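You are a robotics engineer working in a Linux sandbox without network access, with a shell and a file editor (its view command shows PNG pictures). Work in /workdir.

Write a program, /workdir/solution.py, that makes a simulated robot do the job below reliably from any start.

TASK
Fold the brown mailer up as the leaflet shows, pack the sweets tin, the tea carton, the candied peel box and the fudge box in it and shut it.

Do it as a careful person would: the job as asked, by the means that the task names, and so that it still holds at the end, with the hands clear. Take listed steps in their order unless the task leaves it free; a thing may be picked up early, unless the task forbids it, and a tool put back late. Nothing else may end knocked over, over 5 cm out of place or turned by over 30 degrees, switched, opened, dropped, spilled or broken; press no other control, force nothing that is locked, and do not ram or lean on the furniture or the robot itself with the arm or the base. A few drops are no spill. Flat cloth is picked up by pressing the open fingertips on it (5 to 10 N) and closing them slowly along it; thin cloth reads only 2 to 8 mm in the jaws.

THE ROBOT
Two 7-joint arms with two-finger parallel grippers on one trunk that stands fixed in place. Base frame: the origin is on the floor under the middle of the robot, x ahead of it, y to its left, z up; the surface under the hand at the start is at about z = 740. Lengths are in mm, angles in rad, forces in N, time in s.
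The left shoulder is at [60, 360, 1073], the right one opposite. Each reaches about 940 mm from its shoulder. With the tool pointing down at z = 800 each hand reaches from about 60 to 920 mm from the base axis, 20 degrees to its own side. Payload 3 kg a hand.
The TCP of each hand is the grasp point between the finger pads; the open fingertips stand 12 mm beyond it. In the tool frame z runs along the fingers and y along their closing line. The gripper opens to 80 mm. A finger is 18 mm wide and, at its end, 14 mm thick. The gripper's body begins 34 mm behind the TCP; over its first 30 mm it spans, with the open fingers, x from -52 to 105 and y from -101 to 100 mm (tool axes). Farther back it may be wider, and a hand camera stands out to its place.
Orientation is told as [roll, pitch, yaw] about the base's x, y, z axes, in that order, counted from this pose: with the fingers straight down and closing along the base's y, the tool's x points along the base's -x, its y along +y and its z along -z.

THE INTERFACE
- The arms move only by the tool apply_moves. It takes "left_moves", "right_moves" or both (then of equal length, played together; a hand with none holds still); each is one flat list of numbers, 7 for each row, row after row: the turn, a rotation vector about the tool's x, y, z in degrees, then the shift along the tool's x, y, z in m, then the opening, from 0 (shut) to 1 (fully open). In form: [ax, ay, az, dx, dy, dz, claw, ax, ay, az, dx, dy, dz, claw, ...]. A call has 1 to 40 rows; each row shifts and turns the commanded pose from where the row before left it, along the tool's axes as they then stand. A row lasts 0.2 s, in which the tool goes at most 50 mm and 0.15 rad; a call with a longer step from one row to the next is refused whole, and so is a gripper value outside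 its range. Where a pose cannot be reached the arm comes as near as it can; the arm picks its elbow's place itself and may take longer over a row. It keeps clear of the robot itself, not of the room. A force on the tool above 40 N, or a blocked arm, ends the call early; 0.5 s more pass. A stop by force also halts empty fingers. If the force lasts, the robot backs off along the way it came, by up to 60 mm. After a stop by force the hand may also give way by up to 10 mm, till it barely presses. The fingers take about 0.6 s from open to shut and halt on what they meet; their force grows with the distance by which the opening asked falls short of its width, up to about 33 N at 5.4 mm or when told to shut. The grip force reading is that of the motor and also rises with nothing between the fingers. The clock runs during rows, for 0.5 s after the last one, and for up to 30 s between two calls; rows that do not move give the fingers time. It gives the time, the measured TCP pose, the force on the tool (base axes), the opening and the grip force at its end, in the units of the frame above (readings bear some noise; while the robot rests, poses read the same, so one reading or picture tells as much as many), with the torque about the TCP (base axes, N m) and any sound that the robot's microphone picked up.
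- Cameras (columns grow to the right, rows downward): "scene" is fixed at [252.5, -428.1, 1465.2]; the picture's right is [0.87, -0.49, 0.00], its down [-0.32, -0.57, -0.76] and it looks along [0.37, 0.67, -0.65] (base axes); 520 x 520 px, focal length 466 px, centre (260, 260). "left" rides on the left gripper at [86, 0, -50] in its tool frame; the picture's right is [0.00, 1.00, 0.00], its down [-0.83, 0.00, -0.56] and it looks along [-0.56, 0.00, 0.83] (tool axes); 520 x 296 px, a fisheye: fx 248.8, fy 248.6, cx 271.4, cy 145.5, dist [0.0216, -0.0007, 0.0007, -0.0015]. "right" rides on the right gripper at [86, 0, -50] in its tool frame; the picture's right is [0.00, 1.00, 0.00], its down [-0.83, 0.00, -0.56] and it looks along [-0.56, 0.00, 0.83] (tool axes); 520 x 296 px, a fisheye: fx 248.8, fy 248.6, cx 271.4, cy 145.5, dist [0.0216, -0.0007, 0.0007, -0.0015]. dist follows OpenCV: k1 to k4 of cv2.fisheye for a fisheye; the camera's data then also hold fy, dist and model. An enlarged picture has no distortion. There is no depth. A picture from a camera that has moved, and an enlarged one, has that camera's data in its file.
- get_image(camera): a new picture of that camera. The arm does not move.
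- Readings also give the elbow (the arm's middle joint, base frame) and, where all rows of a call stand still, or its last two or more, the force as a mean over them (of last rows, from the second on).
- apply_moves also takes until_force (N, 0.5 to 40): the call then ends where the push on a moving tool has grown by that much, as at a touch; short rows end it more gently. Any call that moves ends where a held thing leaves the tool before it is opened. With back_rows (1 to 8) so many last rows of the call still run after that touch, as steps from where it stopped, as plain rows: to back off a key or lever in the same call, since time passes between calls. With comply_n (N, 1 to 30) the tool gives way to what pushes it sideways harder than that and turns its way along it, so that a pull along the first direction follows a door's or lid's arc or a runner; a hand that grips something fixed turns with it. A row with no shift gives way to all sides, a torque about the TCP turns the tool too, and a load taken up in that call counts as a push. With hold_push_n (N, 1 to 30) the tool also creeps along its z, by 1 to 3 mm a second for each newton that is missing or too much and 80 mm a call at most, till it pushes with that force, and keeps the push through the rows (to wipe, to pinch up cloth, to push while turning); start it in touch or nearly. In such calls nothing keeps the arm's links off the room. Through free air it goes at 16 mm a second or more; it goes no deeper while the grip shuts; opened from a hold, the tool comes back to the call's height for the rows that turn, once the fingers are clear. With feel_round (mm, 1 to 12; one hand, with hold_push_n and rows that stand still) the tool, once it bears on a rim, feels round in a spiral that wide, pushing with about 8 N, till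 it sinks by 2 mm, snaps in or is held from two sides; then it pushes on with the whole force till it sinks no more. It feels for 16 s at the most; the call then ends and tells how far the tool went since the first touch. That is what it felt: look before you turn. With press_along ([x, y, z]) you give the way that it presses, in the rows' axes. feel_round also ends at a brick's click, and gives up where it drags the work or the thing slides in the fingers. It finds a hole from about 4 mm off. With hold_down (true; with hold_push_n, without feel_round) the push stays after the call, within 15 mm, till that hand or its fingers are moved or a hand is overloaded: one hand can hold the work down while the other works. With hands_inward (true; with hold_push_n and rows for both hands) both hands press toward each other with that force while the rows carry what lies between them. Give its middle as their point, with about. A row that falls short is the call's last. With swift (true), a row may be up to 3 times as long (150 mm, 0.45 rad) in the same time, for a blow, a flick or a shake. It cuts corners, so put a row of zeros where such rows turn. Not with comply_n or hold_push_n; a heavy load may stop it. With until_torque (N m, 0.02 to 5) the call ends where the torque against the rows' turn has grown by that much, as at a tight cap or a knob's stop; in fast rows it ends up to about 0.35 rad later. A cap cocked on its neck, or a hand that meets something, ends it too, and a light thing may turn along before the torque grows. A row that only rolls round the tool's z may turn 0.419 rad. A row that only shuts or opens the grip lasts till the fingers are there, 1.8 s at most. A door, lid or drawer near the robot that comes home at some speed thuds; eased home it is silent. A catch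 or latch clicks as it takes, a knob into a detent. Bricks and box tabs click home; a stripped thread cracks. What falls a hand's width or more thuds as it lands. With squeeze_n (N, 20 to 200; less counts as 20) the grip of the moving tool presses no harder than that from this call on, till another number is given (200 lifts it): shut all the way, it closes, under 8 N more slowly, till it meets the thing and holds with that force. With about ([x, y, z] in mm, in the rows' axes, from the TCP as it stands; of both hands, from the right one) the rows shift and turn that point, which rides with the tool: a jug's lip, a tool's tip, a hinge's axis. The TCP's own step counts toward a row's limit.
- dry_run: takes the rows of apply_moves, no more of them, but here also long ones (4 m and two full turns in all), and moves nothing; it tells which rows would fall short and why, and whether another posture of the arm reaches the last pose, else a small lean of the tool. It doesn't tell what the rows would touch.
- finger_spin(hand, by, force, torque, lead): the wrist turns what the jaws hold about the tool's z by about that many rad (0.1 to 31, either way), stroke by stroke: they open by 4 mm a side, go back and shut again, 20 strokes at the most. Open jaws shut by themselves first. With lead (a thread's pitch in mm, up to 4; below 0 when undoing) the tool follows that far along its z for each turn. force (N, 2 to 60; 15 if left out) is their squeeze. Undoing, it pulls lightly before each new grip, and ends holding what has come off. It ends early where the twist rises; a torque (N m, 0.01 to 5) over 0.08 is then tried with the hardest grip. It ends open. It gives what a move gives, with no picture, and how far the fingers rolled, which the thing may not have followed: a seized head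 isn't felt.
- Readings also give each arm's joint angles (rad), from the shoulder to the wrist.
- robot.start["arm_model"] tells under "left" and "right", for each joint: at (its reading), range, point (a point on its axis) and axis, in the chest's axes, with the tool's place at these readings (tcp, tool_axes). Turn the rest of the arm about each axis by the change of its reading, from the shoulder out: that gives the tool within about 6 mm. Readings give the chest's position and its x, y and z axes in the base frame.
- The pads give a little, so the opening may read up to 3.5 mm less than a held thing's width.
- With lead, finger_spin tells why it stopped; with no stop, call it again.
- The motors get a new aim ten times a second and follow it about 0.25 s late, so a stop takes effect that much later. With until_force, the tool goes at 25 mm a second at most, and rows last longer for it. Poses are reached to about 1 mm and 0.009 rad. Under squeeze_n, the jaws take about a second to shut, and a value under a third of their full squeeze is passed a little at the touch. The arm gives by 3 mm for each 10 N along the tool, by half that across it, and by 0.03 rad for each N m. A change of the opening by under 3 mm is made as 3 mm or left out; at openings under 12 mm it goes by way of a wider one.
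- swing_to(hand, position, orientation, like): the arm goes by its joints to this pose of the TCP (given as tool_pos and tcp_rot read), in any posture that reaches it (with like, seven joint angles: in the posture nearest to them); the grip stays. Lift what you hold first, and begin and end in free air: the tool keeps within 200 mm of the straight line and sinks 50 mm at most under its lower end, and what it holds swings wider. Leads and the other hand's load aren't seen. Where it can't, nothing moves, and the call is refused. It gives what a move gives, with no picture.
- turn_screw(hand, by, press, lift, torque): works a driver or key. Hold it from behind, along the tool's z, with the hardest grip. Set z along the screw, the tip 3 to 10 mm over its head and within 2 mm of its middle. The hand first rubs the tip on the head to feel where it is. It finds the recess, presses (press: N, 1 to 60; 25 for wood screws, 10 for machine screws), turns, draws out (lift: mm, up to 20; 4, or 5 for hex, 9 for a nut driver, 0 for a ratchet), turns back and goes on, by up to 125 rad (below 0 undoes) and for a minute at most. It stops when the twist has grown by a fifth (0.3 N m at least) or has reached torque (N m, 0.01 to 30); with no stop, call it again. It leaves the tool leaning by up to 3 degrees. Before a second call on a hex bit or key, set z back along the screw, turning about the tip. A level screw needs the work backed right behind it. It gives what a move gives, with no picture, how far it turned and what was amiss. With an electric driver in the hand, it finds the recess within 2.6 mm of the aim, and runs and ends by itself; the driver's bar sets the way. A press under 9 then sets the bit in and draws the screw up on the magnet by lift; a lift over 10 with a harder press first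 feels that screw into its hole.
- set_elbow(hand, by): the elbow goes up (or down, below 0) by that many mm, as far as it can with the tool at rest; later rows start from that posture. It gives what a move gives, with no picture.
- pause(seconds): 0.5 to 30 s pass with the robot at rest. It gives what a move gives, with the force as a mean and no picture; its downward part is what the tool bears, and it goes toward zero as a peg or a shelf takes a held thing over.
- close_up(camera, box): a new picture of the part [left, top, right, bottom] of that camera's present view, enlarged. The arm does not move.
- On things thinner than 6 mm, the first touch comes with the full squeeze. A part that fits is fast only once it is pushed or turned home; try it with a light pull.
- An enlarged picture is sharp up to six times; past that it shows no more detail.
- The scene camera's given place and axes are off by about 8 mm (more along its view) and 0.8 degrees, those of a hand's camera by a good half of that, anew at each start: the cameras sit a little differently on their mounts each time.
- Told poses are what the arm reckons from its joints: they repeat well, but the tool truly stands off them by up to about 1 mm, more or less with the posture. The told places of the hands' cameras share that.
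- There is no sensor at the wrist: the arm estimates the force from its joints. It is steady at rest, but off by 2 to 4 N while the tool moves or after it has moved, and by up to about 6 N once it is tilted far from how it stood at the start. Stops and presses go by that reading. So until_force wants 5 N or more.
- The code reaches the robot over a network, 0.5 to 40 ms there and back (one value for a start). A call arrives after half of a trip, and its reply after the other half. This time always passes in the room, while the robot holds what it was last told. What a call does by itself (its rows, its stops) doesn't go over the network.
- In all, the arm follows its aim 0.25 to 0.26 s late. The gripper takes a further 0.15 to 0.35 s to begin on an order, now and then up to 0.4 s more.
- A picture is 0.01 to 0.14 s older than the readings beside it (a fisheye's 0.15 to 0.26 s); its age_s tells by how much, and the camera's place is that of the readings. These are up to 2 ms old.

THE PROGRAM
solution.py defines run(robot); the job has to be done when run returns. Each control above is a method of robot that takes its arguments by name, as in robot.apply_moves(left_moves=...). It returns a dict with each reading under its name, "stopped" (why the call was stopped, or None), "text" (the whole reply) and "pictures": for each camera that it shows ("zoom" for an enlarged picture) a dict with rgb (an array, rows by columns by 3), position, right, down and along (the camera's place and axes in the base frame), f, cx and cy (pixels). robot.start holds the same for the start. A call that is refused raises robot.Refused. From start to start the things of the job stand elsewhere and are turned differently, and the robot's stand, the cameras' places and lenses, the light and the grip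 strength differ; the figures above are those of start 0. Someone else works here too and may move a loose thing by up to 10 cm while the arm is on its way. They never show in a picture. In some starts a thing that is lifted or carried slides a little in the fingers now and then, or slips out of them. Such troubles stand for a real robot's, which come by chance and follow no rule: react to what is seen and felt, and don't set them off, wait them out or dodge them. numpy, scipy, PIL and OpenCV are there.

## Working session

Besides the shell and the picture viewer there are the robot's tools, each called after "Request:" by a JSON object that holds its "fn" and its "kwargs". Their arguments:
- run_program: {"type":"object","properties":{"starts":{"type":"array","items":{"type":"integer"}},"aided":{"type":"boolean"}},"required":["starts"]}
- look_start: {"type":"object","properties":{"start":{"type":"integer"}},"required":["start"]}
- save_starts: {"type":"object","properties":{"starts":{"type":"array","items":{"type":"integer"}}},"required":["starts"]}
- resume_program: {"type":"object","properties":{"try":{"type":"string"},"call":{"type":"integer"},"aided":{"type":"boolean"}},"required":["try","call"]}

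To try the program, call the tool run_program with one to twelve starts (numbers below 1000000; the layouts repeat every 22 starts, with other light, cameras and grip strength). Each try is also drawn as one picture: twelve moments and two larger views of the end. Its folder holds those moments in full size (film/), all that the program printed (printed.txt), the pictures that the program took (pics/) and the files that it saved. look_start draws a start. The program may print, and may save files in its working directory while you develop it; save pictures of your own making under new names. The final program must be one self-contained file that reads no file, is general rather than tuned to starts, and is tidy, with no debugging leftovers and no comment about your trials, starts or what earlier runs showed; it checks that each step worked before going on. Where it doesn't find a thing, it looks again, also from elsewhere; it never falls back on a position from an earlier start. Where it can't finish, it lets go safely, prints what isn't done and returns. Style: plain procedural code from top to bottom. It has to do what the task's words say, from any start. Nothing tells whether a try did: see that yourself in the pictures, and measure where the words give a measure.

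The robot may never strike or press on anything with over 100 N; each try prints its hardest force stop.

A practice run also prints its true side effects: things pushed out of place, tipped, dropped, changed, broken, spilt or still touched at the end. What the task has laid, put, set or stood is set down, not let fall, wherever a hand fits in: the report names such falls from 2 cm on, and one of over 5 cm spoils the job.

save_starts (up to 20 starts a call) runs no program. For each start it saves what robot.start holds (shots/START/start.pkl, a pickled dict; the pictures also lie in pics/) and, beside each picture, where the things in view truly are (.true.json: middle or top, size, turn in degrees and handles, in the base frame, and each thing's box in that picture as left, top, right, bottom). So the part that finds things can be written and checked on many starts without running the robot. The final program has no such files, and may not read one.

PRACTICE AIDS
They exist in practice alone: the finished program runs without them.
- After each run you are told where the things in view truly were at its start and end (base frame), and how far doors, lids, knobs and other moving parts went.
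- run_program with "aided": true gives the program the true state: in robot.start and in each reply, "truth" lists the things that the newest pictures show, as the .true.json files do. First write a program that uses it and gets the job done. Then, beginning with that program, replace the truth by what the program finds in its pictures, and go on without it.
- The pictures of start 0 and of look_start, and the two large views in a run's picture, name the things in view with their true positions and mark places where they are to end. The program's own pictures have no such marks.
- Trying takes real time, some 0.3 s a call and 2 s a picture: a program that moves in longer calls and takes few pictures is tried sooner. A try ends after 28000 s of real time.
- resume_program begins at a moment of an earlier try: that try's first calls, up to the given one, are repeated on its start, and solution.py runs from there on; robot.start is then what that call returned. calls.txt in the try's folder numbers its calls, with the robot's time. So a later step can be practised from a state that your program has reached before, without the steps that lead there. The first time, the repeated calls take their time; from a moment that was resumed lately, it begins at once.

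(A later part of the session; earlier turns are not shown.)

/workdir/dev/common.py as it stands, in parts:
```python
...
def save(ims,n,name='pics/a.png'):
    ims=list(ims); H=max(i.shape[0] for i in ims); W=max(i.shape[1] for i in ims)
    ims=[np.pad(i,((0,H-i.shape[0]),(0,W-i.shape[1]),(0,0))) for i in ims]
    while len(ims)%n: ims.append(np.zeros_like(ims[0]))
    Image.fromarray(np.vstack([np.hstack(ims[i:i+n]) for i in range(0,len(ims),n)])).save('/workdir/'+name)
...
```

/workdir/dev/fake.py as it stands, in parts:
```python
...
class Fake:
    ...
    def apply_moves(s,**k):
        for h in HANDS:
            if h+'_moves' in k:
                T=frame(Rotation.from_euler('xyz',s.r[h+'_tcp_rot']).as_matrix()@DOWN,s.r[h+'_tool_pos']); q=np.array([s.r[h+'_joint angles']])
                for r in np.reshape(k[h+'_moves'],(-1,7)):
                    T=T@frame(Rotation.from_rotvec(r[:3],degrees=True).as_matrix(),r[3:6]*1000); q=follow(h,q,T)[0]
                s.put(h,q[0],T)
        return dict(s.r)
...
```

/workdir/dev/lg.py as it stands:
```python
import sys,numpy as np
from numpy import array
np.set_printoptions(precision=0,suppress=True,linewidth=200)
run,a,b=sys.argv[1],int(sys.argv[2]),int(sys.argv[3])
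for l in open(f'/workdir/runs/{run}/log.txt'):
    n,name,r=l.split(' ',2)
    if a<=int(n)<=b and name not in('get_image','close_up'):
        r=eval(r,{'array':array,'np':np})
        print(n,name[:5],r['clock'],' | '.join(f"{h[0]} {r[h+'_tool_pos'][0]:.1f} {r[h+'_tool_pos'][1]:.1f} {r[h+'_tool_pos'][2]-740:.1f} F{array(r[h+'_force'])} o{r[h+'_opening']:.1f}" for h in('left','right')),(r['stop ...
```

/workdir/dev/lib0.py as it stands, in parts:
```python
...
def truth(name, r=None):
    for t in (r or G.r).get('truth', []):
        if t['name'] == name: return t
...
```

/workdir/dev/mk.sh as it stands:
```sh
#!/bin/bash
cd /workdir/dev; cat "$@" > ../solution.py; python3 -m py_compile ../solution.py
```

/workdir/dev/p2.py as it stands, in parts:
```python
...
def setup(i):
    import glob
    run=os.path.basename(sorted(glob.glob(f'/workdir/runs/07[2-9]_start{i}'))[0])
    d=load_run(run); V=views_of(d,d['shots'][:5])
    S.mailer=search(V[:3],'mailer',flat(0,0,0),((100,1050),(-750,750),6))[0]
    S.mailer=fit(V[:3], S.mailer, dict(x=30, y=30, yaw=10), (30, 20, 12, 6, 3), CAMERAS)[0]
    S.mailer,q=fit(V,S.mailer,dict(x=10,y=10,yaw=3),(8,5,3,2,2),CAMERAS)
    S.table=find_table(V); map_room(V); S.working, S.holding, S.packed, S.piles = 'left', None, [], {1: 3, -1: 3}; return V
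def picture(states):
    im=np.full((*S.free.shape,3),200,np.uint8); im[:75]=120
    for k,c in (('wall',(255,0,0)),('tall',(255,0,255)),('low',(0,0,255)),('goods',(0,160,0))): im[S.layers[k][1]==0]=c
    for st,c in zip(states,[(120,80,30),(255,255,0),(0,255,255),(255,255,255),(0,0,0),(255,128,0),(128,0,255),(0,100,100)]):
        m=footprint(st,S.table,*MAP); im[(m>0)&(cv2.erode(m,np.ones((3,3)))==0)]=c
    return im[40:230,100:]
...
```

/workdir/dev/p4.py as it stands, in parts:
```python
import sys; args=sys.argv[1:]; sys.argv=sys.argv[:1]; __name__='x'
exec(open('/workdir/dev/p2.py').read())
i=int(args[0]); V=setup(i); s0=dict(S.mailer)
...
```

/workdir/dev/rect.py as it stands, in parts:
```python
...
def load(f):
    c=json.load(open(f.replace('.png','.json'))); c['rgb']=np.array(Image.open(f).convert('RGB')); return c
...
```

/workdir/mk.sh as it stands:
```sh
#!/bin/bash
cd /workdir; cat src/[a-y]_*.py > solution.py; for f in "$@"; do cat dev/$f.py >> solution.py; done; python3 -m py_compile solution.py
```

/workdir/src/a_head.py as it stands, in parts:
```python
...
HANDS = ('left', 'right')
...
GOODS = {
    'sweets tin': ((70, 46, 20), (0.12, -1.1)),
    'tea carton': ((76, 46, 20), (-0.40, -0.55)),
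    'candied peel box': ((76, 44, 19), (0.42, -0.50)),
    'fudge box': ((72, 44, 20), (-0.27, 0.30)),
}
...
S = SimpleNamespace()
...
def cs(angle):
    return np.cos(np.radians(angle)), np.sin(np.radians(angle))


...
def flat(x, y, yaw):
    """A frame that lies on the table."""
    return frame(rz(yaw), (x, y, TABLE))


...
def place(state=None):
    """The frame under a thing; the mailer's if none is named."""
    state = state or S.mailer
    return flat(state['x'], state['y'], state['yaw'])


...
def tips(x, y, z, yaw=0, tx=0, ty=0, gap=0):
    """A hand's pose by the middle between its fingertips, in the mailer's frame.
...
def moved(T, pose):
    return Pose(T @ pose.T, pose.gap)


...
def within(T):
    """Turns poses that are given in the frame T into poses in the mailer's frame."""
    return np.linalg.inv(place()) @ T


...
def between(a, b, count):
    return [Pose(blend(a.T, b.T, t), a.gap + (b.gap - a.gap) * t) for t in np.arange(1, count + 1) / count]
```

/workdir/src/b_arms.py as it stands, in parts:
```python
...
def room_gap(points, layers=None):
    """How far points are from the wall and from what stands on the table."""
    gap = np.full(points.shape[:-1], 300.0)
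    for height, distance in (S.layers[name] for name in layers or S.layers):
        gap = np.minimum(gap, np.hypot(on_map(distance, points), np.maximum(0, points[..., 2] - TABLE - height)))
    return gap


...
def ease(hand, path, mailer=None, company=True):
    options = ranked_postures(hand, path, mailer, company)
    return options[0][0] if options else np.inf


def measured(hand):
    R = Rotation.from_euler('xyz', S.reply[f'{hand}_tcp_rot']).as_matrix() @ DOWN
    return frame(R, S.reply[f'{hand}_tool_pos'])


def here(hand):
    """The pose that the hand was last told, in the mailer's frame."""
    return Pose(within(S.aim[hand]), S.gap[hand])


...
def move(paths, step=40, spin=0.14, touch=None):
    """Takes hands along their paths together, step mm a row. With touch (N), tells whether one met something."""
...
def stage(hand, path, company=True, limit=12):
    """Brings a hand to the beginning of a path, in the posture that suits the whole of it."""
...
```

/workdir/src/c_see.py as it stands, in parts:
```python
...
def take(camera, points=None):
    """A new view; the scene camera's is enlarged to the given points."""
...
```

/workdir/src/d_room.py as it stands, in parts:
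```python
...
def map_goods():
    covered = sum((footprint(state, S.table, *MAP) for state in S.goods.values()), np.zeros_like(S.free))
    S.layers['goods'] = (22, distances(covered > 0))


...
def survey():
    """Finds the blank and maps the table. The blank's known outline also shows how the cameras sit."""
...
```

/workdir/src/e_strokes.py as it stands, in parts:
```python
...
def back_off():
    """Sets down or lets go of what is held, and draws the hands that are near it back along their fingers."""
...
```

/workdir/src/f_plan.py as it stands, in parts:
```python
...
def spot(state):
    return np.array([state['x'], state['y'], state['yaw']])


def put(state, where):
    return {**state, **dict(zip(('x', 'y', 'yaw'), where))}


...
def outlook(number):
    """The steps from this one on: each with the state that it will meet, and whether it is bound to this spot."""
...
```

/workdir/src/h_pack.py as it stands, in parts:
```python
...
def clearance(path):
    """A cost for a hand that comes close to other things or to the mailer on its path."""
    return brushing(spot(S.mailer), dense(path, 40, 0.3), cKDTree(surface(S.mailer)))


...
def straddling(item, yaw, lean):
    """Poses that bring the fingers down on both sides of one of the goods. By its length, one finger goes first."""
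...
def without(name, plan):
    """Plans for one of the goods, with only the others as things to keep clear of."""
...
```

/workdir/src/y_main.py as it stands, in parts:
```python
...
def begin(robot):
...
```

```bash
cd /workdir && python3 dev/lg.py 085_start1 13 19; cat > dev/q1.py <<'EOF'
import pickle,glob,numpy as np,sys
for run in sorted(glob.glob('/workdir/runs/'+sys.argv[1])):
    try: d=pickle.load(open(run+'/shots.pkl','rb'))
    except Exception: continue
    last={}; out=[]
    for s in [dict(n=0,truth=d['start'].get('truth'))]+d['shots']:
        for t in s['truth'] or []:
            if t['name'] in ('sweets tin','tea carton','candied peel box','fudge box'):
                c=np.array(t['centre'])
                if t['name'] in last and np.linalg.norm(c-last[t['name']])>4 and c[2]<752: out.append((s['n'],t['name'][:4],(c-last[t['name']]).round().astype(int).tolist()))
                last[t['name']]=c
    if out: print(run[-12:],out)
EOF
python3 dev/q1.py '0[78]*'; cat > dev/p6.py <<'EOF'
import sys; args=sys.argv[1:]; sys.argv=sys.argv[:1]; __name__='x'
exec(open('/workdir/dev/p2.py').read())
V=setup(int(args[0])); ah=outlook(0); S.mailer=put([a for a in ah if a[0].strokes is filling_strokes][0][1],eval(args[1]))
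n=[g for g in GOODS if g.startswith(args[2])][0]; S.goods={n:S.goods[n]}
print('wall gap',room_gap(place(S.goods[n])[None,:3,3],('wall',)),'tall',room_gap(place(S.goods[n])[None,:3,3],('tall',)))
def plan(item):
    for lean,yaw in product((16,30,42),(0,180,90,-90)):
        d=straddling(item,yaw,lean)
        print('   ',lean,yaw,'clear',round(clearance(d),1),[(h[0],float(round(ease(h,d,None,False),1))) for h in HANDS])
without(n,plan)
save([cv2.resize(picture([S.mailer]),None,fx=2.5,fy=2.5,interpolation=cv2.INTER_NEAREST),V[[v.camera for v in V].index('scene')].picture['rgb']],2)
EOF
python3 dev/p6.py 7 "(523,130,-92)" tea
```

```text
13 apply 19.7 l 550.7 276.3 62.1 F[-2.  0.  1.] o0.0 | r 475.5 -71.5 241.9 F[ 1. -0. -1.] o80.0  
14 swing 21.4 l 550.6 276.5 62.1 F[-2.  0.  1.] o0.0 | r 320.2 -17.0 62.0 F[-1. -2.  0.] o80.0  
15 apply 23.0 l 550.7 276.3 62.1 F[-2. -0.  1.] o0.0 | r 320.3 -17.1 62.0 F[-1. -2.  0.] o0.0  
16 apply 24.1 l 548.5 275.0 17.9 F[-1. -2.  3.] o0.0 | r 321.6 -16.0 18.0 F[-1. -2. -0.] o0.0  
17 apply 25.4 l 548.8 275.4 12.7 F[ 2. -0.  2.] o0.0 | r 321.6 -16.4 13.5 F[-1. -2.  1.] o0.0 stopped in row 4 (right hand): 
18 apply 26.8 l 548.8 275.4 12.7 F[2. 0. 2.] o0.0 | r 322.0 -15.9 73.1 F[-0. -2. -2.] o0.0  
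19 apply 28.1 l 548.6 275.3 72.5 F[-0. -0.  1.] o0.0 | r 322.1 -15.7 72.9 F[-0. -1. -2.] o0.0  
s/073_start1 [(93, 'swee', [22, -2, 0])]
/073_start13 [(27, 'fudg', [-5, 40, 0])]
s/085_start1 [(290, 'tea ', [-26, -54, 0])]
s/085_start4 [(331, 'tea ', [-53, -30, 0])]
s/085_start7 [(27, 'cand', [-57, 36, 0]), (261, 'cand', [-56, -119, 0])]
wall gap [52.] tall [257.6]
    16 0 clear 37.5 [('l', inf), ('r', inf)]
    16 180 clear 37.5 [('l', 0.0), ('r', inf)]
    16 90 clear 68.1 [('l', 3.3), ('r', inf)]
    16 -90 clear 4.0 [('l', inf), ('r', inf)]
    30 0 clear 45.6 [('l', inf), ('r', inf)]
    30 180 clear 37.5 [('l', 0.0), ('r', inf)]
    30 90 clear 68.1 [('l', 21.9), ('r', inf)]
    30 -90 clear 0.0 [('l', inf), ('r', inf)]
    42 0 clear 68.1 [('l', inf), ('r', inf)]
    42 180 clear 33.1 [('l', 0.0), ('r', inf)]
    42 90 clear 68.1 [('l', 29.9), ('r', inf)]
    42 -90 clear 0.0 [('l', inf), ('r', inf)]
```

View /workdir/pics/a.png

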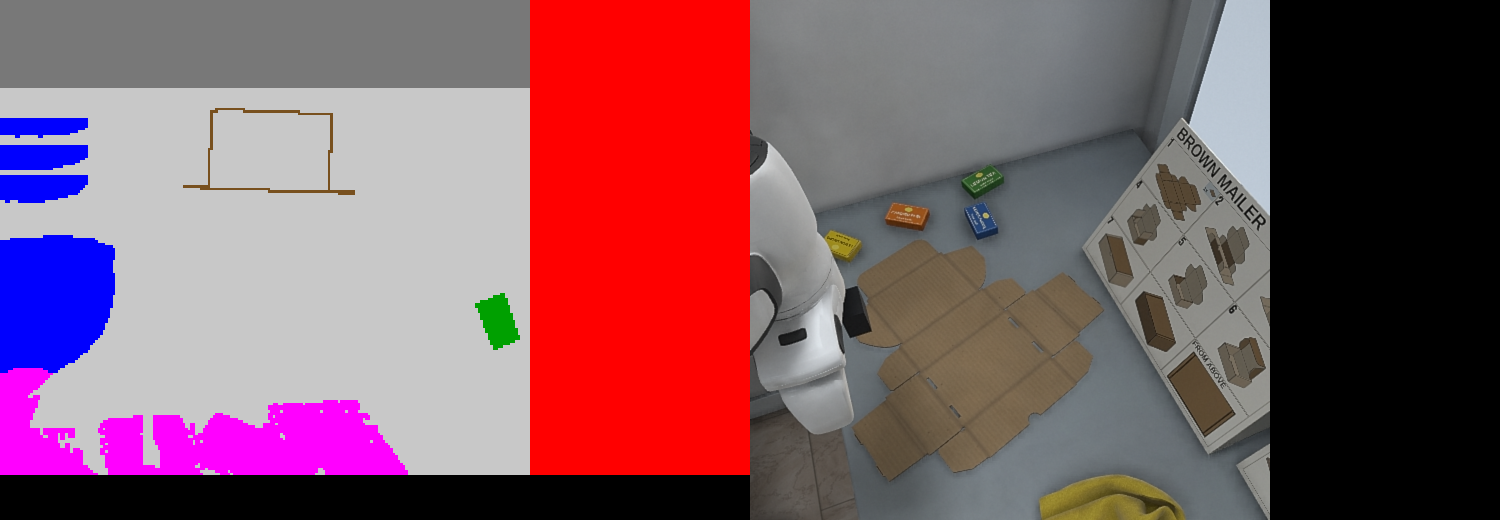

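```bash
cd /workdir && cat > dev/s3.py <<'EOF'

def on_top(item, yaw, lean, z=0, gap=0):
    height = GOODS[item['name']][0][2]
    return moved(within(flat(item['x'], item['y'], yaw)), tips(0, 0, height + z + 9 * abs(cs(lean)[1]), 0, lean, 0, gap))
def main(robot):
    begin(robot); survey(); hand = 'left'
    for name, yaw, lean, d, gap in (('fudge box', -90, 30, (-30, -50), 0), ('tea carton', -15, 16, (-70, -50), 0), ('sweets tin', -90, -35, (50, 0), 0), ('candied peel box', -60, 0, (0, -50), 14)):
        try:
            item = S.goods[name]; t0 = dict(robot.truth[name])
            print(name, ease(hand, [on_top(item, yaw, lean, z) for z in (70, 0)]))
            S.goods.pop(name); map_goods()
            stage(hand, [on_top(item, yaw, lean, z, gap) for z in (70, 0)])
            move({hand: [on_top(item, yaw, lean, 5, gap)]}, 20)
            hit = move({hand: [on_top(item, yaw, lean, -6, gap)]}, 1.5, touch=5)
            z = (here(hand).T - on_top(item, yaw, lean).T)[2, 3]; f0 = S.reply['left_force']
            tg = put(item, spot(item) + (*d, 0))
            move({hand: [on_top(tg, yaw, lean, z, gap)]}, 8); f1 = S.reply['left_force']
            move({hand: [on_top(tg, yaw, lean, 80, gap)]}, 25)
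            take(hand); t1 = robot.truth[name]
            print('  ', hit, round(z, 1), f0, f1, d, np.array(t1['centre']) - t0['centre'], t1['yaw'] - t0['yaw'])
        except Trouble as t: print(t); back_off()
EOF
./mk.sh tail0 res s3
```

```text
(no output)
```

Request:
{"fn": "run_program", "kwargs": {"starts": [7], "aided": true}}

```text
start 7: the program ran to its end; ended at 55 s after 37 calls; force stops 1, the hardest at 40 N; side effects: none; picture: runs/086_start7/film.png
truly, at the start (base frame, mm): brown mailer middle [670.0, 107.0, 741.0], turned 20.0 degrees; sweets tin middle [487.0, 434.0, 750.0], turned 136.0 degrees; brown mailer inside top [668.0, 111.0, 743.0], turned 20.0 degrees; tea carton middle [794.0, 498.0, 750.0], turned 18.0 degrees; candied peel box middle [626.0, 461.0, 749.0], turned -33.0 degrees; fudge box middle [758.0, 399.0, 750.0], turned -88.0 degrees; brown mailer left inner wall middle [487.0, 40.0, 741.0], turned to 0.0 degrees (shut 90.0, open 0.0); brown mailer tuck flap middle [578.0, 355.0, 741.0], turned to -0.0 degrees (shut 90.0, open 0.0); brown mailer left wall top middle [520.0, 52.0, 741.0], turned to 0.0 degrees (shut 90.0, open 0.0); brown mailer left lid wing middle [508.0, 239.0, 741.0], turned to 0.0 degrees (shut 90.0, open 0.0); brown mailer left outer wall middle [552.0, 64.0, 741.0], turned to -0.0 degrees (shut 90.0, open 0.0); brown mailer left front ear middle [592.0, -17.0, 741.0], turned to -0.0 degrees (shut 90.0, open 0.0); brown mailer left back ear middle [530.0, 150.0, 741.0], turned to 0.0 degrees (shut 90.0, open 0.0); brown mailer lid middle [607.0, 275.0, 741.0], turned to -0.0 degrees (shut 90.0, open 0.0); brown mailer front wall middle [701.0, 23.0, 741.0], turned to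 0.0 degrees (shut 90.0, open 0.0); holder side middle [475.0, -235.0, 766.0], turned -90.0 degrees
truly, at the end (base frame, mm): brown mailer middle [670.0, 107.0, 741.0], turned 20.0 degrees; sweets tin middle [530.0, 432.0, 750.0], turned 134.0 degrees; brown mailer inside top [668.0, 111.0, 743.0], turned 20.0 degrees; tea carton middle [788.0, 494.0, 750.0], turned 18.0 degrees; candied peel box middle [626.0, 461.0, 749.0], turned -33.0 degrees; fudge box middle [757.0, 397.0, 750.0], turned -87.0 degrees; brown mailer tuck flap middle [578.0, 355.0, 741.0], turned to -0.0 degrees (shut 90.0, open 0.0); brown mailer right lid wing middle [706.0, 313.0, 741.0], turned to 0.0 degrees (shut 90.0, open 0.0); brown mailer lid middle [607.0, 275.0, 741.0], turned to -0.0 degrees (shut 90.0, open 0.0); brown mailer left lid wing middle [508.0, 239.0, 741.0], turned to 0.0 degrees (shut 90.0, open 0.0); brown mailer right back ear middle [747.0, 231.0, 741.0], turned to 0.0 degrees (shut 90.0, open 0.0); brown mailer back wall middle [638.0, 192.0, 741.0], turned to -0.0 degrees (shut 90.0, open 0.0); brown mailer left front ear middle [592.0, -17.0, 741.0], turned to -0.0 degrees (shut 90.0, open 0.0); brown mailer front wall middle [701.0, 23.0, 741.0], turned to 0.0 degrees (shut 90.0, open 0.0); brown mailer left outer wall middle [552.0, 64.0, 741.0], turned to -0.0 degrees (shut 90.0, open 0.0); brown mailer left wall top middle [520.0, 52.0, 741.0], turned to 0.0 degrees (shut 90.0, open 0.0)
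truly, parts that move: brown mailer left inner wall turns from 90 (shut) to 0 (open) degrees: 0 at the start, 0 to 0 on the way, 0 at the end; brown mailer tuck flap turns from 90 (shut) to 0 (open) degrees: -0 at the start, -0 to -0 on the way, -0 at the end; brown mailer left wall top turns from 90 (shut) to 0 (open) degrees: 0 at the start, 0 to 0 on the way, 0 at the end; brown mailer left lid wing turns from 90 (shut) to 0 (open) degrees: 0 at the start, 0 to 0 on the way, 0 at the end; brown mailer left outer wall turns from 90 (shut) to 0 (open) degrees: -0 at the start, -0 to -0 on the way, -0 at the end; brown mailer left front ear turns from 90 (shut) to 0 (open) degrees: -0 at the start, -0 to -0 on the way, -0 at the end; brown mailer left back ear turns from 90 (shut) to 0 (open) degrees: 0 at the start, 0 to 0 on the way, 0 at the end; brown mailer lid turns from 90 (shut) to 0 (open) degrees: -0 at the start, -0 to -0 on the way, -0 at the end
[11] survey (671.0,104.5,20.2)   | off 0.1,-2.7,0.2 {'swe': (490, 433, 136), 'tea': (797, 496, 19), 'can': (628, 459, 147), 'fud': (759, 397, 94)}
fudge box 0.0
   True 0.4 [1.0, 0.0, 2.6] [1.1, 1.2, 0.1] (-30, -50) [-1. -2.  0.] 1.0
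tea carton 0.0
   True 0.4 [0.0, -0.4, 0.6] [1.4, -0.8, 0.7] (-70, -50) [-6. -4.  0.] 0.0
sweets tin 0.0
   True 0.4 [-1.3, -2.5, 1.3] [-2.3, -2.3, 2.2] (50, 0) [43. -2.  0.] -2.0
candied peel box 0.0
   STOP 35 apply_moves stopped in row 4 (left hand): the force on the tool passed its limit at 40 N (the readings
stopped in row 4 (left hand): the force on the tool passed its limit at 40 N (the readings are from after the stop)
real 89 cpu 3 clock 54.6
```

```bash
cd /workdir && cat > dev/s3.py <<'EOF'

def on_top(item, yaw, lean, z=0, gap=0):
    height = GOODS[item['name']][0][2]
    return moved(within(flat(item['x'], item['y'], yaw)), tips(0, 0, height + z + 9 * abs(cs(lean)[1]), 0, lean, 0, gap))
def main(robot):
    begin(robot); survey(); hand = 'left'
    for name, yaw, lean, d, gap, n in (('fudge box', -90, 30, (-30, -50), 0, 5), ('tea carton', -15, 16, (-70, -50), 0, 5), ('sweets tin', -90, -35, (50, 0), 0, 5), ('candied peel box', -60, 0, (0, -50), 14, 5),
                                       ('fudge box', -90, 30, (30, 50), 0, 0), ('tea carton', -15, 16, (-50, 0), 0, 0), ('sweets tin', -90, -35, (-50, 0), 0, 0)):
        try:
            t0 = dict(robot.truth[name]); item = true_state(t0)
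            S.goods.pop(name, None); map_goods()
            stage(hand, [on_top(item, yaw, lean, z, gap) for z in (70, 0)])
            move({hand: [on_top(item, yaw, lean, 2.5, gap)]}, 20)
            tg = put(item, spot(item) + (*d, 0))
            if n:
                a, b = (moved(place(), on_top(s, yaw, lean, 2.5, gap)) for s in (item, tg))
                ps = [a] * 6 + between(a, b, 10)
                S.reply = robot.apply_moves(left_moves=sum(map(row, ps, ps[1:]), []), hold_push_n=n, press_along=(-a.T[2, :3]).tolist())
                print('  ', S.reply['stopped'], S.reply['clock']); S.aim[hand] = measured(hand)
            else:
                move({hand: [on_top(item, yaw, lean, -1.5, gap)]}, 0.7); print('  ', S.reply['left_force'])
                move({hand: [on_top(tg, yaw, lean, -1.5, gap)]}, 8)
            f1 = S.reply['left_force']; z = (here(hand).T - on_top(item, yaw, lean).T)[2, 3]
            move({hand: [on_top(tg, yaw, lean, 80, gap)]}, 25)
            take(hand); take('scene'); t1 = robot.truth[name]
            print(name, round(z, 1), f1, d, np.array(t1['centre']) - t0['centre'], t1['yaw'] - t0['yaw'])
        except Trouble as t: print(t); back_off()
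def true_state(t): return dict(name=t['name'], x=t['centre'][0], y=t['centre'][1], yaw=t['yaw'])
EOF
./mk.sh tail0 res s3
```

```text
(no output)
```

Request:
{"fn": "run_program", "kwargs": {"starts": [7], "aided": true}}

```text
start 7: the program ran to its end; ended at 82 s after 59 calls; force stops 1, the hardest at 40 N; side effects: none; picture: runs/087_start7/film.png
truly, at the start (base frame, mm): brown mailer middle [670.0, 107.0, 741.0], turned 20.0 degrees; sweets tin middle [487.0, 434.0, 750.0], turned 136.0 degrees; brown mailer inside top [668.0, 111.0, 743.0], turned 20.0 degrees; tea carton middle [794.0, 498.0, 750.0], turned 18.0 degrees; candied peel box middle [626.0, 461.0, 749.0], turned -33.0 degrees; fudge box middle [758.0, 399.0, 750.0], turned -88.0 degrees; brown mailer left inner wall middle [487.0, 40.0, 741.0], turned to 0.0 degrees (shut 90.0, open 0.0); brown mailer tuck flap middle [578.0, 355.0, 741.0], turned to -0.0 degrees (shut 90.0, open 0.0); brown mailer left wall top middle [520.0, 52.0, 741.0], turned to 0.0 degrees (shut 90.0, open 0.0); brown mailer left lid wing middle [508.0, 239.0, 741.0], turned to 0.0 degrees (shut 90.0, open 0.0); brown mailer left outer wall middle [552.0, 64.0, 741.0], turned to -0.0 degrees (shut 90.0, open 0.0); brown mailer left front ear middle [592.0, -17.0, 741.0], turned to -0.0 degrees (shut 90.0, open 0.0); brown mailer left back ear middle [530.0, 150.0, 741.0], turned to 0.0 degrees (shut 90.0, open 0.0); brown mailer lid middle [607.0, 275.0, 741.0], turned to -0.0 degrees (shut 90.0, open 0.0); brown mailer front wall middle [701.0, 23.0, 741.0], turned to 0.0 degrees (shut 90.0, open 0.0); holder side middle [475.0, -235.0, 766.0], turned -90.0 degrees
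truly, at the end (base frame, mm): brown mailer middle [660.0, 96.0, 741.0], turned 25.0 degrees; sweets tin middle [484.0, 434.0, 750.0], turned 136.0 degrees; brown mailer inside top [659.0, 100.0, 743.0], turned 25.0 degrees; tea carton middle [677.0, 454.0, 750.0], turned 18.0 degrees; candied peel box middle [594.0, 461.0, 749.0], turned -38.0 degrees; fudge box middle [759.0, 399.0, 750.0], turned -86.0 degrees; brown mailer tuck flap middle [550.0, 336.0, 741.0], turned to 0.0 degrees (shut 90.0, open 0.0); brown mailer lid middle [585.0, 259.0, 741.0], turned to -0.0 degrees (shut 90.0, open 0.0); brown mailer left lid wing middle [489.0, 216.0, 742.0], turned to 0.0 degrees (shut 90.0, open 0.0); brown mailer right lid wing middle [681.0, 304.0, 742.0], turned to 0.0 degrees (shut 90.0, open 0.0); brown mailer left front ear middle [592.0, -34.0, 742.0], turned to 0.0 degrees (shut 90.0, open 0.0); brown mailer back wall middle [622.0, 178.0, 741.0], turned to 0.0 degrees (shut 90.0, open 0.0); brown mailer front wall middle [698.0, 14.0, 742.0], turned to 0.0 degrees (shut 90.0, open 0.0); brown mailer left outer wall middle [547.0, 44.0, 742.0], turned to 0.0 degrees (shut 90.0, open 0.0); brown mailer left back ear middle [518.0, 128.0, 742.0], turned to 0.0 degrees (shut 90.0, open 0.0); brown mailer left wall top middle [515.0, 29.0, 742.0], turned to -0.0 degrees (shut 90.0, open 0.0)
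truly, parts that move: brown mailer left inner wall turns from 90 (shut) to 0 (open) degrees: 0 at the start, 0 to 0 on the way, -0 at the end; brown mailer tuck flap turns from 90 (shut) to 0 (open) degrees: -0 at the start, -0 to -0 on the way, 0 at the end; brown mailer left wall top turns from 90 (shut) to 0 (open) degrees: 0 at the start, 0 to 0 on the way, -0 at the end; brown mailer left lid wing turns from 90 (shut) to 0 (open) degrees: 0 at the start, 0 to 0 on the way, 0 at the end; brown mailer left outer wall turns from 90 (shut) to 0 (open) degrees: -0 at the start, -0 to -0 on the way, 0 at the end; brown mailer left front ear turns from 90 (shut) to 0 (open) degrees: -0 at the start, -0 to -0 on the way, 0 at the end; brown mailer left back ear turns from 90 (shut) to 0 (open) degrees: 0 at the start, 0 to 0 on the way, 0 at the end; brown mailer lid turns from 90 (shut) to 0 (open) degrees: -0 at the start, -0 to -0 on the way, -0 at the end
[11] survey (671.0,104.4,20.2)   | off 0.1,-2.8,0.2 {'swe': (490, 433, 136), 'tea': (797, 496, 19), 'can': (629, 458, 147), 'fud': (759, 397, 94)}
   None 22.6
fudge box 0.4 [0.9, 2.7, 6.0] (-30, -50) [-29. -48.   0.] 2.0
   None 31.7
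tea carton 0.4 [1.0, 2.1, 4.3] (-70, -50) [-67. -49.   0.] -2.0
   None 42.5
sweets tin 0.2 [-3.6, -2.7, 2.3] (50, 0) [48.  0.  0.] 0.0
   STOP 33 swing_to stopped (left hand): the force on the tool passed its limit at 40 N (the readings are from
stopped (left hand): the force on the tool passed its limit at 40 N (the readings are from after the stop)
   [-1.4, 0.7, 5.7]
fudge box -1.5 [0.0, -2.1, 4.8] (30, 50) [30. 48.  0.] 0.0
   [-1.6, -0.5, 5.0]
tea carton -1.5 [1.9, -0.3, 4.0] (-50, 0) [-50.  -1.   0.] -1.0
   [-2.0, -2.2, 3.8]
sweets tin -1.5 [0.9, -1.4, 2.0] (-50, 0) [-51.   0.   0.] 0.0
real 149 cpu 4 clock 82.3
```

```bash
cd /workdir && python3 dev/lg.py 087_start7 27 38; grep -E "^(3[0-4]) " runs/087_start7/log.txt | python3 -c "
import sys
for l in sys.stdin:
    n,name,r=l.split(' ',2); r=eval(r)
    print(n,name,r.get('left_joint angles'),r.get('left_tcp_rot'),r.get('left_elbow'),r.get('stopped'))
"; sed -n 30,36p runs/087_start7/calls.txt | cut -c1-400; ls runs/087_start7/film
```

```text
27 apply 39.0 l 493.8 433.6 37.4 F[-2. -2.  2.] o0.0 | r 639.5 -38.0 242.4 F[-0.  0. -1.] o80.0  
28 apply 42.5 l 543.8 434.2 35.2 F[-4. -3.  2.] o0.0 | r 639.5 -38.1 242.4 F[-0.  0. -1.] o80.0  
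29 apply 43.8 l 543.7 434.0 113.9 F[-2. -2. -0.] o0.0 | r 639.5 -38.0 242.3 F[-0.  0. -0.] o80.0  
32 apply 45.5 l 543.9 433.7 353.5 F[-2. -2. -2.] o0.0 | r 639.6 -38.0 242.3 F[-1.  0.  0.] o80.0  
33 swing 47.9 l 628.3 454.4 106.7 F[ 0. -2.  0.] o9.9 | r 639.5 -38.0 242.3 F[-1. -0. -0.] o80.0 stopped (left hand): the force 
34 apply 49.2 l 628.3 454.3 106.8 F[-0. -1.  1.] o25.9 | r 639.6 -38.0 242.3 F[-1.  0. -0.] o80.0  
35 apply 50.5 l 629.8 454.5 167.0 F[ 1. -4. -1.] o25.9 | r 639.7 -38.1 242.2 F[-1. -0. -0.] o80.0  
36 apply 51.9 l 629.7 454.6 166.8 F[ 0. -3. -1.] o25.9 | r 639.5 -38.3 302.2 F[ 0. -2. -1.] o80.0  
37 swing 53.7 l 723.0 350.4 185.4 F[0. 1. 1.] o25.9 | r 639.4 -38.1 302.3 F[ 1. -2. -0.] o80.0  
38 apply 55.3 l 722.7 350.8 105.3 F[1. 1. 1.] o0.0 | r 639.6 -37.9 302.2 F[ 1. -1.  0.] o80.0  
30 get_image None None None None
31 get_image None None None None
32 apply_moves [0.476, 0.25, -0.661, 1.714, 0.03, 1.824, -0.22] [0.0, 0.605, -0.001] [209.0, 339.9, 1363.1] None
33 swing_to [0.412, 0.518, -0.578, 2.086, 0.45, 0.689, 0.038] [0.005, 0.026, 0.506] [276.0, 315.0, 1312.9] stopped (left hand): the force on the tool passed its limit at 40 N (the readings are from after the stop); the commanded pose is now the measured one
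34 apply_moves [0.412, 0.518, -0.578, 2.086, 0.449, 0.689, 0.038] [0.005, 0.028, 0.506] [276.0, 315.0, 1312.9] None
30 43.8 s get_image
31 43.9 s get_image
32 45.5 s apply_moves
33 47.9 s swing_to
34 49.2 s apply_moves
35 50.5 s apply_moves
36 51.9 s apply_moves
00_0s.png
01_16s.png
02_23s.png
03_32s.png
04_33s.png
05_44s.png
06_49s.png
07_60s.png
08_62s.png
09_71s.png
10_77s.png
11_82s.png
```

View /workdir/runs/087_start7/film.png

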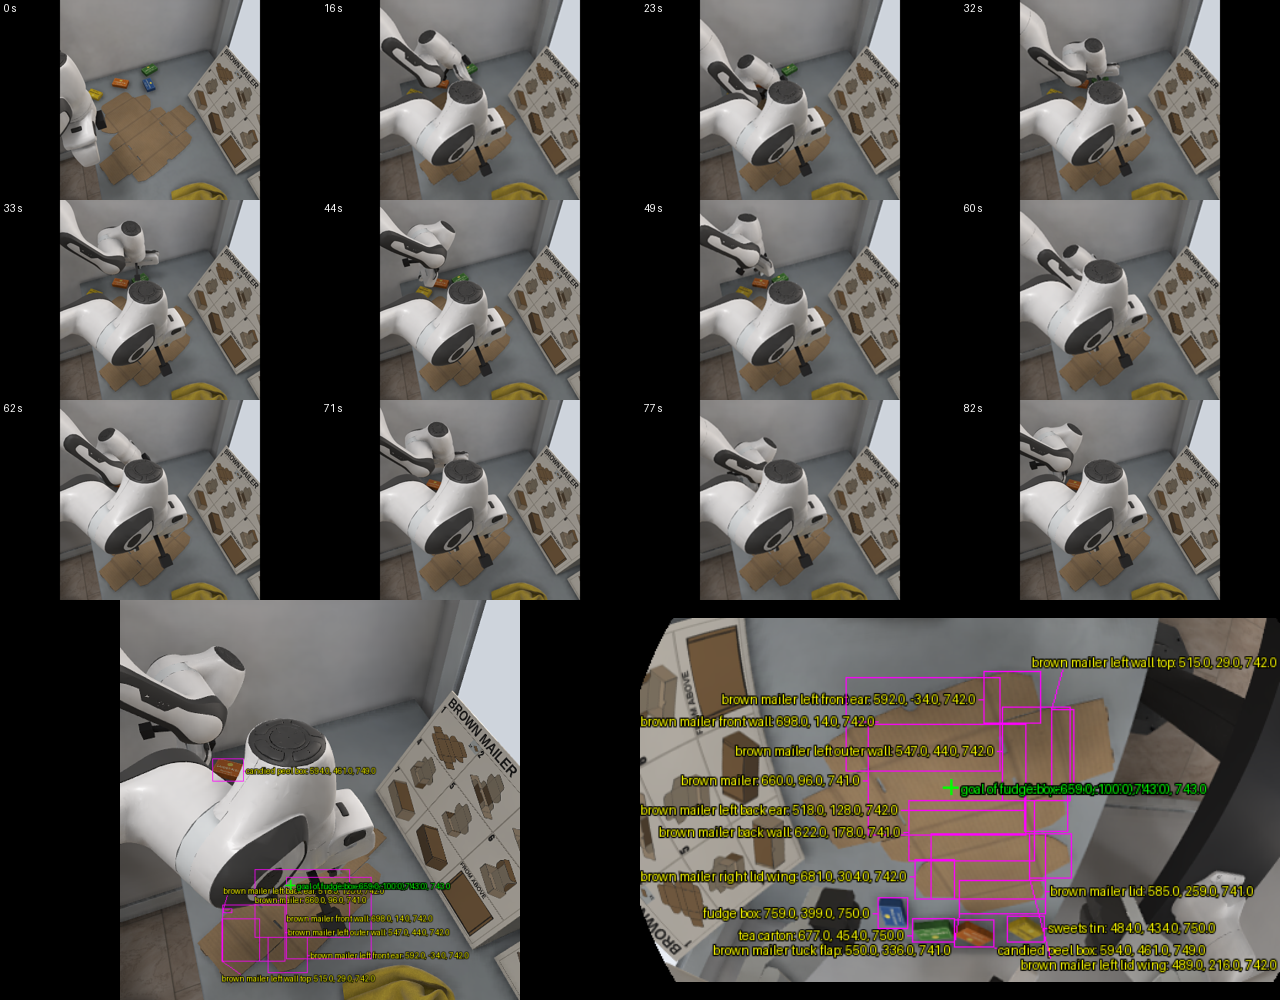

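```bash
cd /workdir && python3 dev/lg.py 085_start7 12 28 | cut -c1-130; python3 - <<'EOF'
import pickle
d=pickle.load(open('/workdir/runs/085_start7/shots.pkl','rb'))
for s in d['shots'][:12]:
    print(s['n'],s['camera'],[(t['name'][:4],t['centre'][:2],t['yaw']) for t in s['truth'] if t['name'] in ('candied peel box','sweets tin','fudge box')])
EOF
ls runs/085_start7/film
```

```text
12 swing 17.7 l 673.4 385.3 62.1 F[-0. -1.  1.] o80.0 | r 639.6 -38.0 242.2 F[ 0.  0. -1.] o80.0  
13 apply 19.6 l 673.5 385.5 62.1 F[ 0. -1.  1.] o0.0 | r 639.6 -38.0 242.2 F[ 0.  0. -1.] o80.0  
14 swing 22.7 l 673.5 385.5 62.1 F[ 0. -1.  1.] o0.0 | r 546.2 -34.4 61.6 F[-0.  0.  1.] o80.0  
15 apply 24.2 l 673.5 385.5 62.2 F[ 0. -1.  1.] o0.0 | r 546.3 -34.5 61.6 F[-0.  0.  0.] o0.0  
16 apply 25.3 l 672.1 383.7 18.5 F[-1. -1.  0.] o0.0 | r 546.6 -32.3 17.5 F[-0.  0. -0.] o0.0  
17 apply 26.6 l 672.1 383.8 12.5 F[-3.  0.  6.] o0.0 | r 546.6 -32.3 13.0 F[-1. -1.  5.] o0.0  
18 apply 28.6 l 665.9 371.0 13.7 F[-0.  1. -0.] o0.0 | r 553.0 -19.9 13.9 F[-1.  0.  0.] o0.0  
19 apply 33.1 l 786.6 265.8 13.3 F[1. 1. 1.] o0.0 | r 416.0 97.3 13.7 F[-2. -1. -0.] o0.0  
20 apply 34.2 l 793.4 267.5 24.0 F[-0. -1.  0.] o0.0 | r 409.7 95.4 24.3 F[ 0. -0. -1.] o0.0  
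21 apply 35.2 l 793.5 267.9 83.2 F[-0. -1.  0.] o0.0 | r 409.4 95.7 84.0 F[ 1. -2. -2.] o0.0  
22 swing 39.3 l 497.0 315.7 232.2 F[1. 0. 0.] o0.0 | r 409.4 95.9 83.9 F[ 1. -2. -1.] o0.0  
23 apply 40.8 l 497.1 315.8 232.2 F[ 0.  0. -0.] o79.5 | r 409.4 95.9 83.9 F[ 1. -2. -1.] o0.0  
24 swing 46.2 l 497.0 315.7 232.3 F[-0. -0. -0.] o79.5 | r 716.6 -69.2 231.6 F[-0.  0.  0.] o0.0  
25 apply 47.7 l 497.1 315.8 232.2 F[-0. -0. -0.] o79.5 | r 716.6 -69.1 231.8 F[-0.  0.  0.] o79.7  
26 pause 48.7 l 497.1 315.8 232.2 F[-0. -0. -0.] o79.5 | r 716.6 -69.1 231.8 F[-0. -0.  0.] o79.7  
4 left [('swee', [487.0, 434.0], 136.0), ('cand', [626.0, 461.0], -33.0), ('fudg', [758.0, 399.0], -88.0)]
5 right [('swee', [487.0, 434.0], 136.0), ('cand', [626.0, 461.0], -33.0), ('fudg', [758.0, 399.0], -88.0)]
9 left [('swee', [487.0, 434.0], 136.0), ('cand', [626.0, 461.0], -33.0), ('fudg', [758.0, 399.0], -88.0)]
10 right [('swee', [487.0, 434.0], 136.0), ('cand', [626.0, 461.0], -33.0), ('fudg', [758.0, 399.0], -88.0)]
11 scene [('swee', [487.0, 434.0], 136.0), ('cand', [626.0, 461.0], -33.0), ('fudg', [758.0, 399.0], -88.0)]
27 left [('swee', [487.0, 434.0], 136.0), ('cand', [569.0, 497.0], -33.0), ('fudg', [758.0, 400.0], -87.0)]
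28 right [('swee', [487.0, 434.0], 136.0), ('cand', [569.0, 497.0], -33.0), ('fudg', [758.0, 400.0], -87.0)]
29 scene [('swee', [487.0, 434.0], 136.0), ('cand', [569.0, 497.0], -33.0), ('fudg', [758.0, 400.0], -87.0)]
45 left [('swee', [487.0, 434.0], 136.0), ('cand', [569.0, 497.0], -33.0), ('fudg', [758.0, 400.0], -87.0)]
46 right [('swee', [487.0, 434.0], 136.0), ('cand', [569.0, 497.0], -33.0), ('fudg', [758.0, 400.0], -87.0)]
47 scene [('swee', [487.0, 434.0], 136.0), ('cand', [569.0, 497.0], -33.0), ('fudg', [758.0, 400.0], -87.0)]
68 left [('swee', [487.0, 434.0], 136.0), ('cand', [569.0, 497.0], -33.0), ('fudg', [758.0, 400.0], -87.0)]
00_0s.png
01_33s.png
02_58s.png
03_85s.png
04_116s.png
05_153s.png
06_207s.png
07_258s.png
08_321s.png
09_405s.png
10_500s.png
11_604s.png
```

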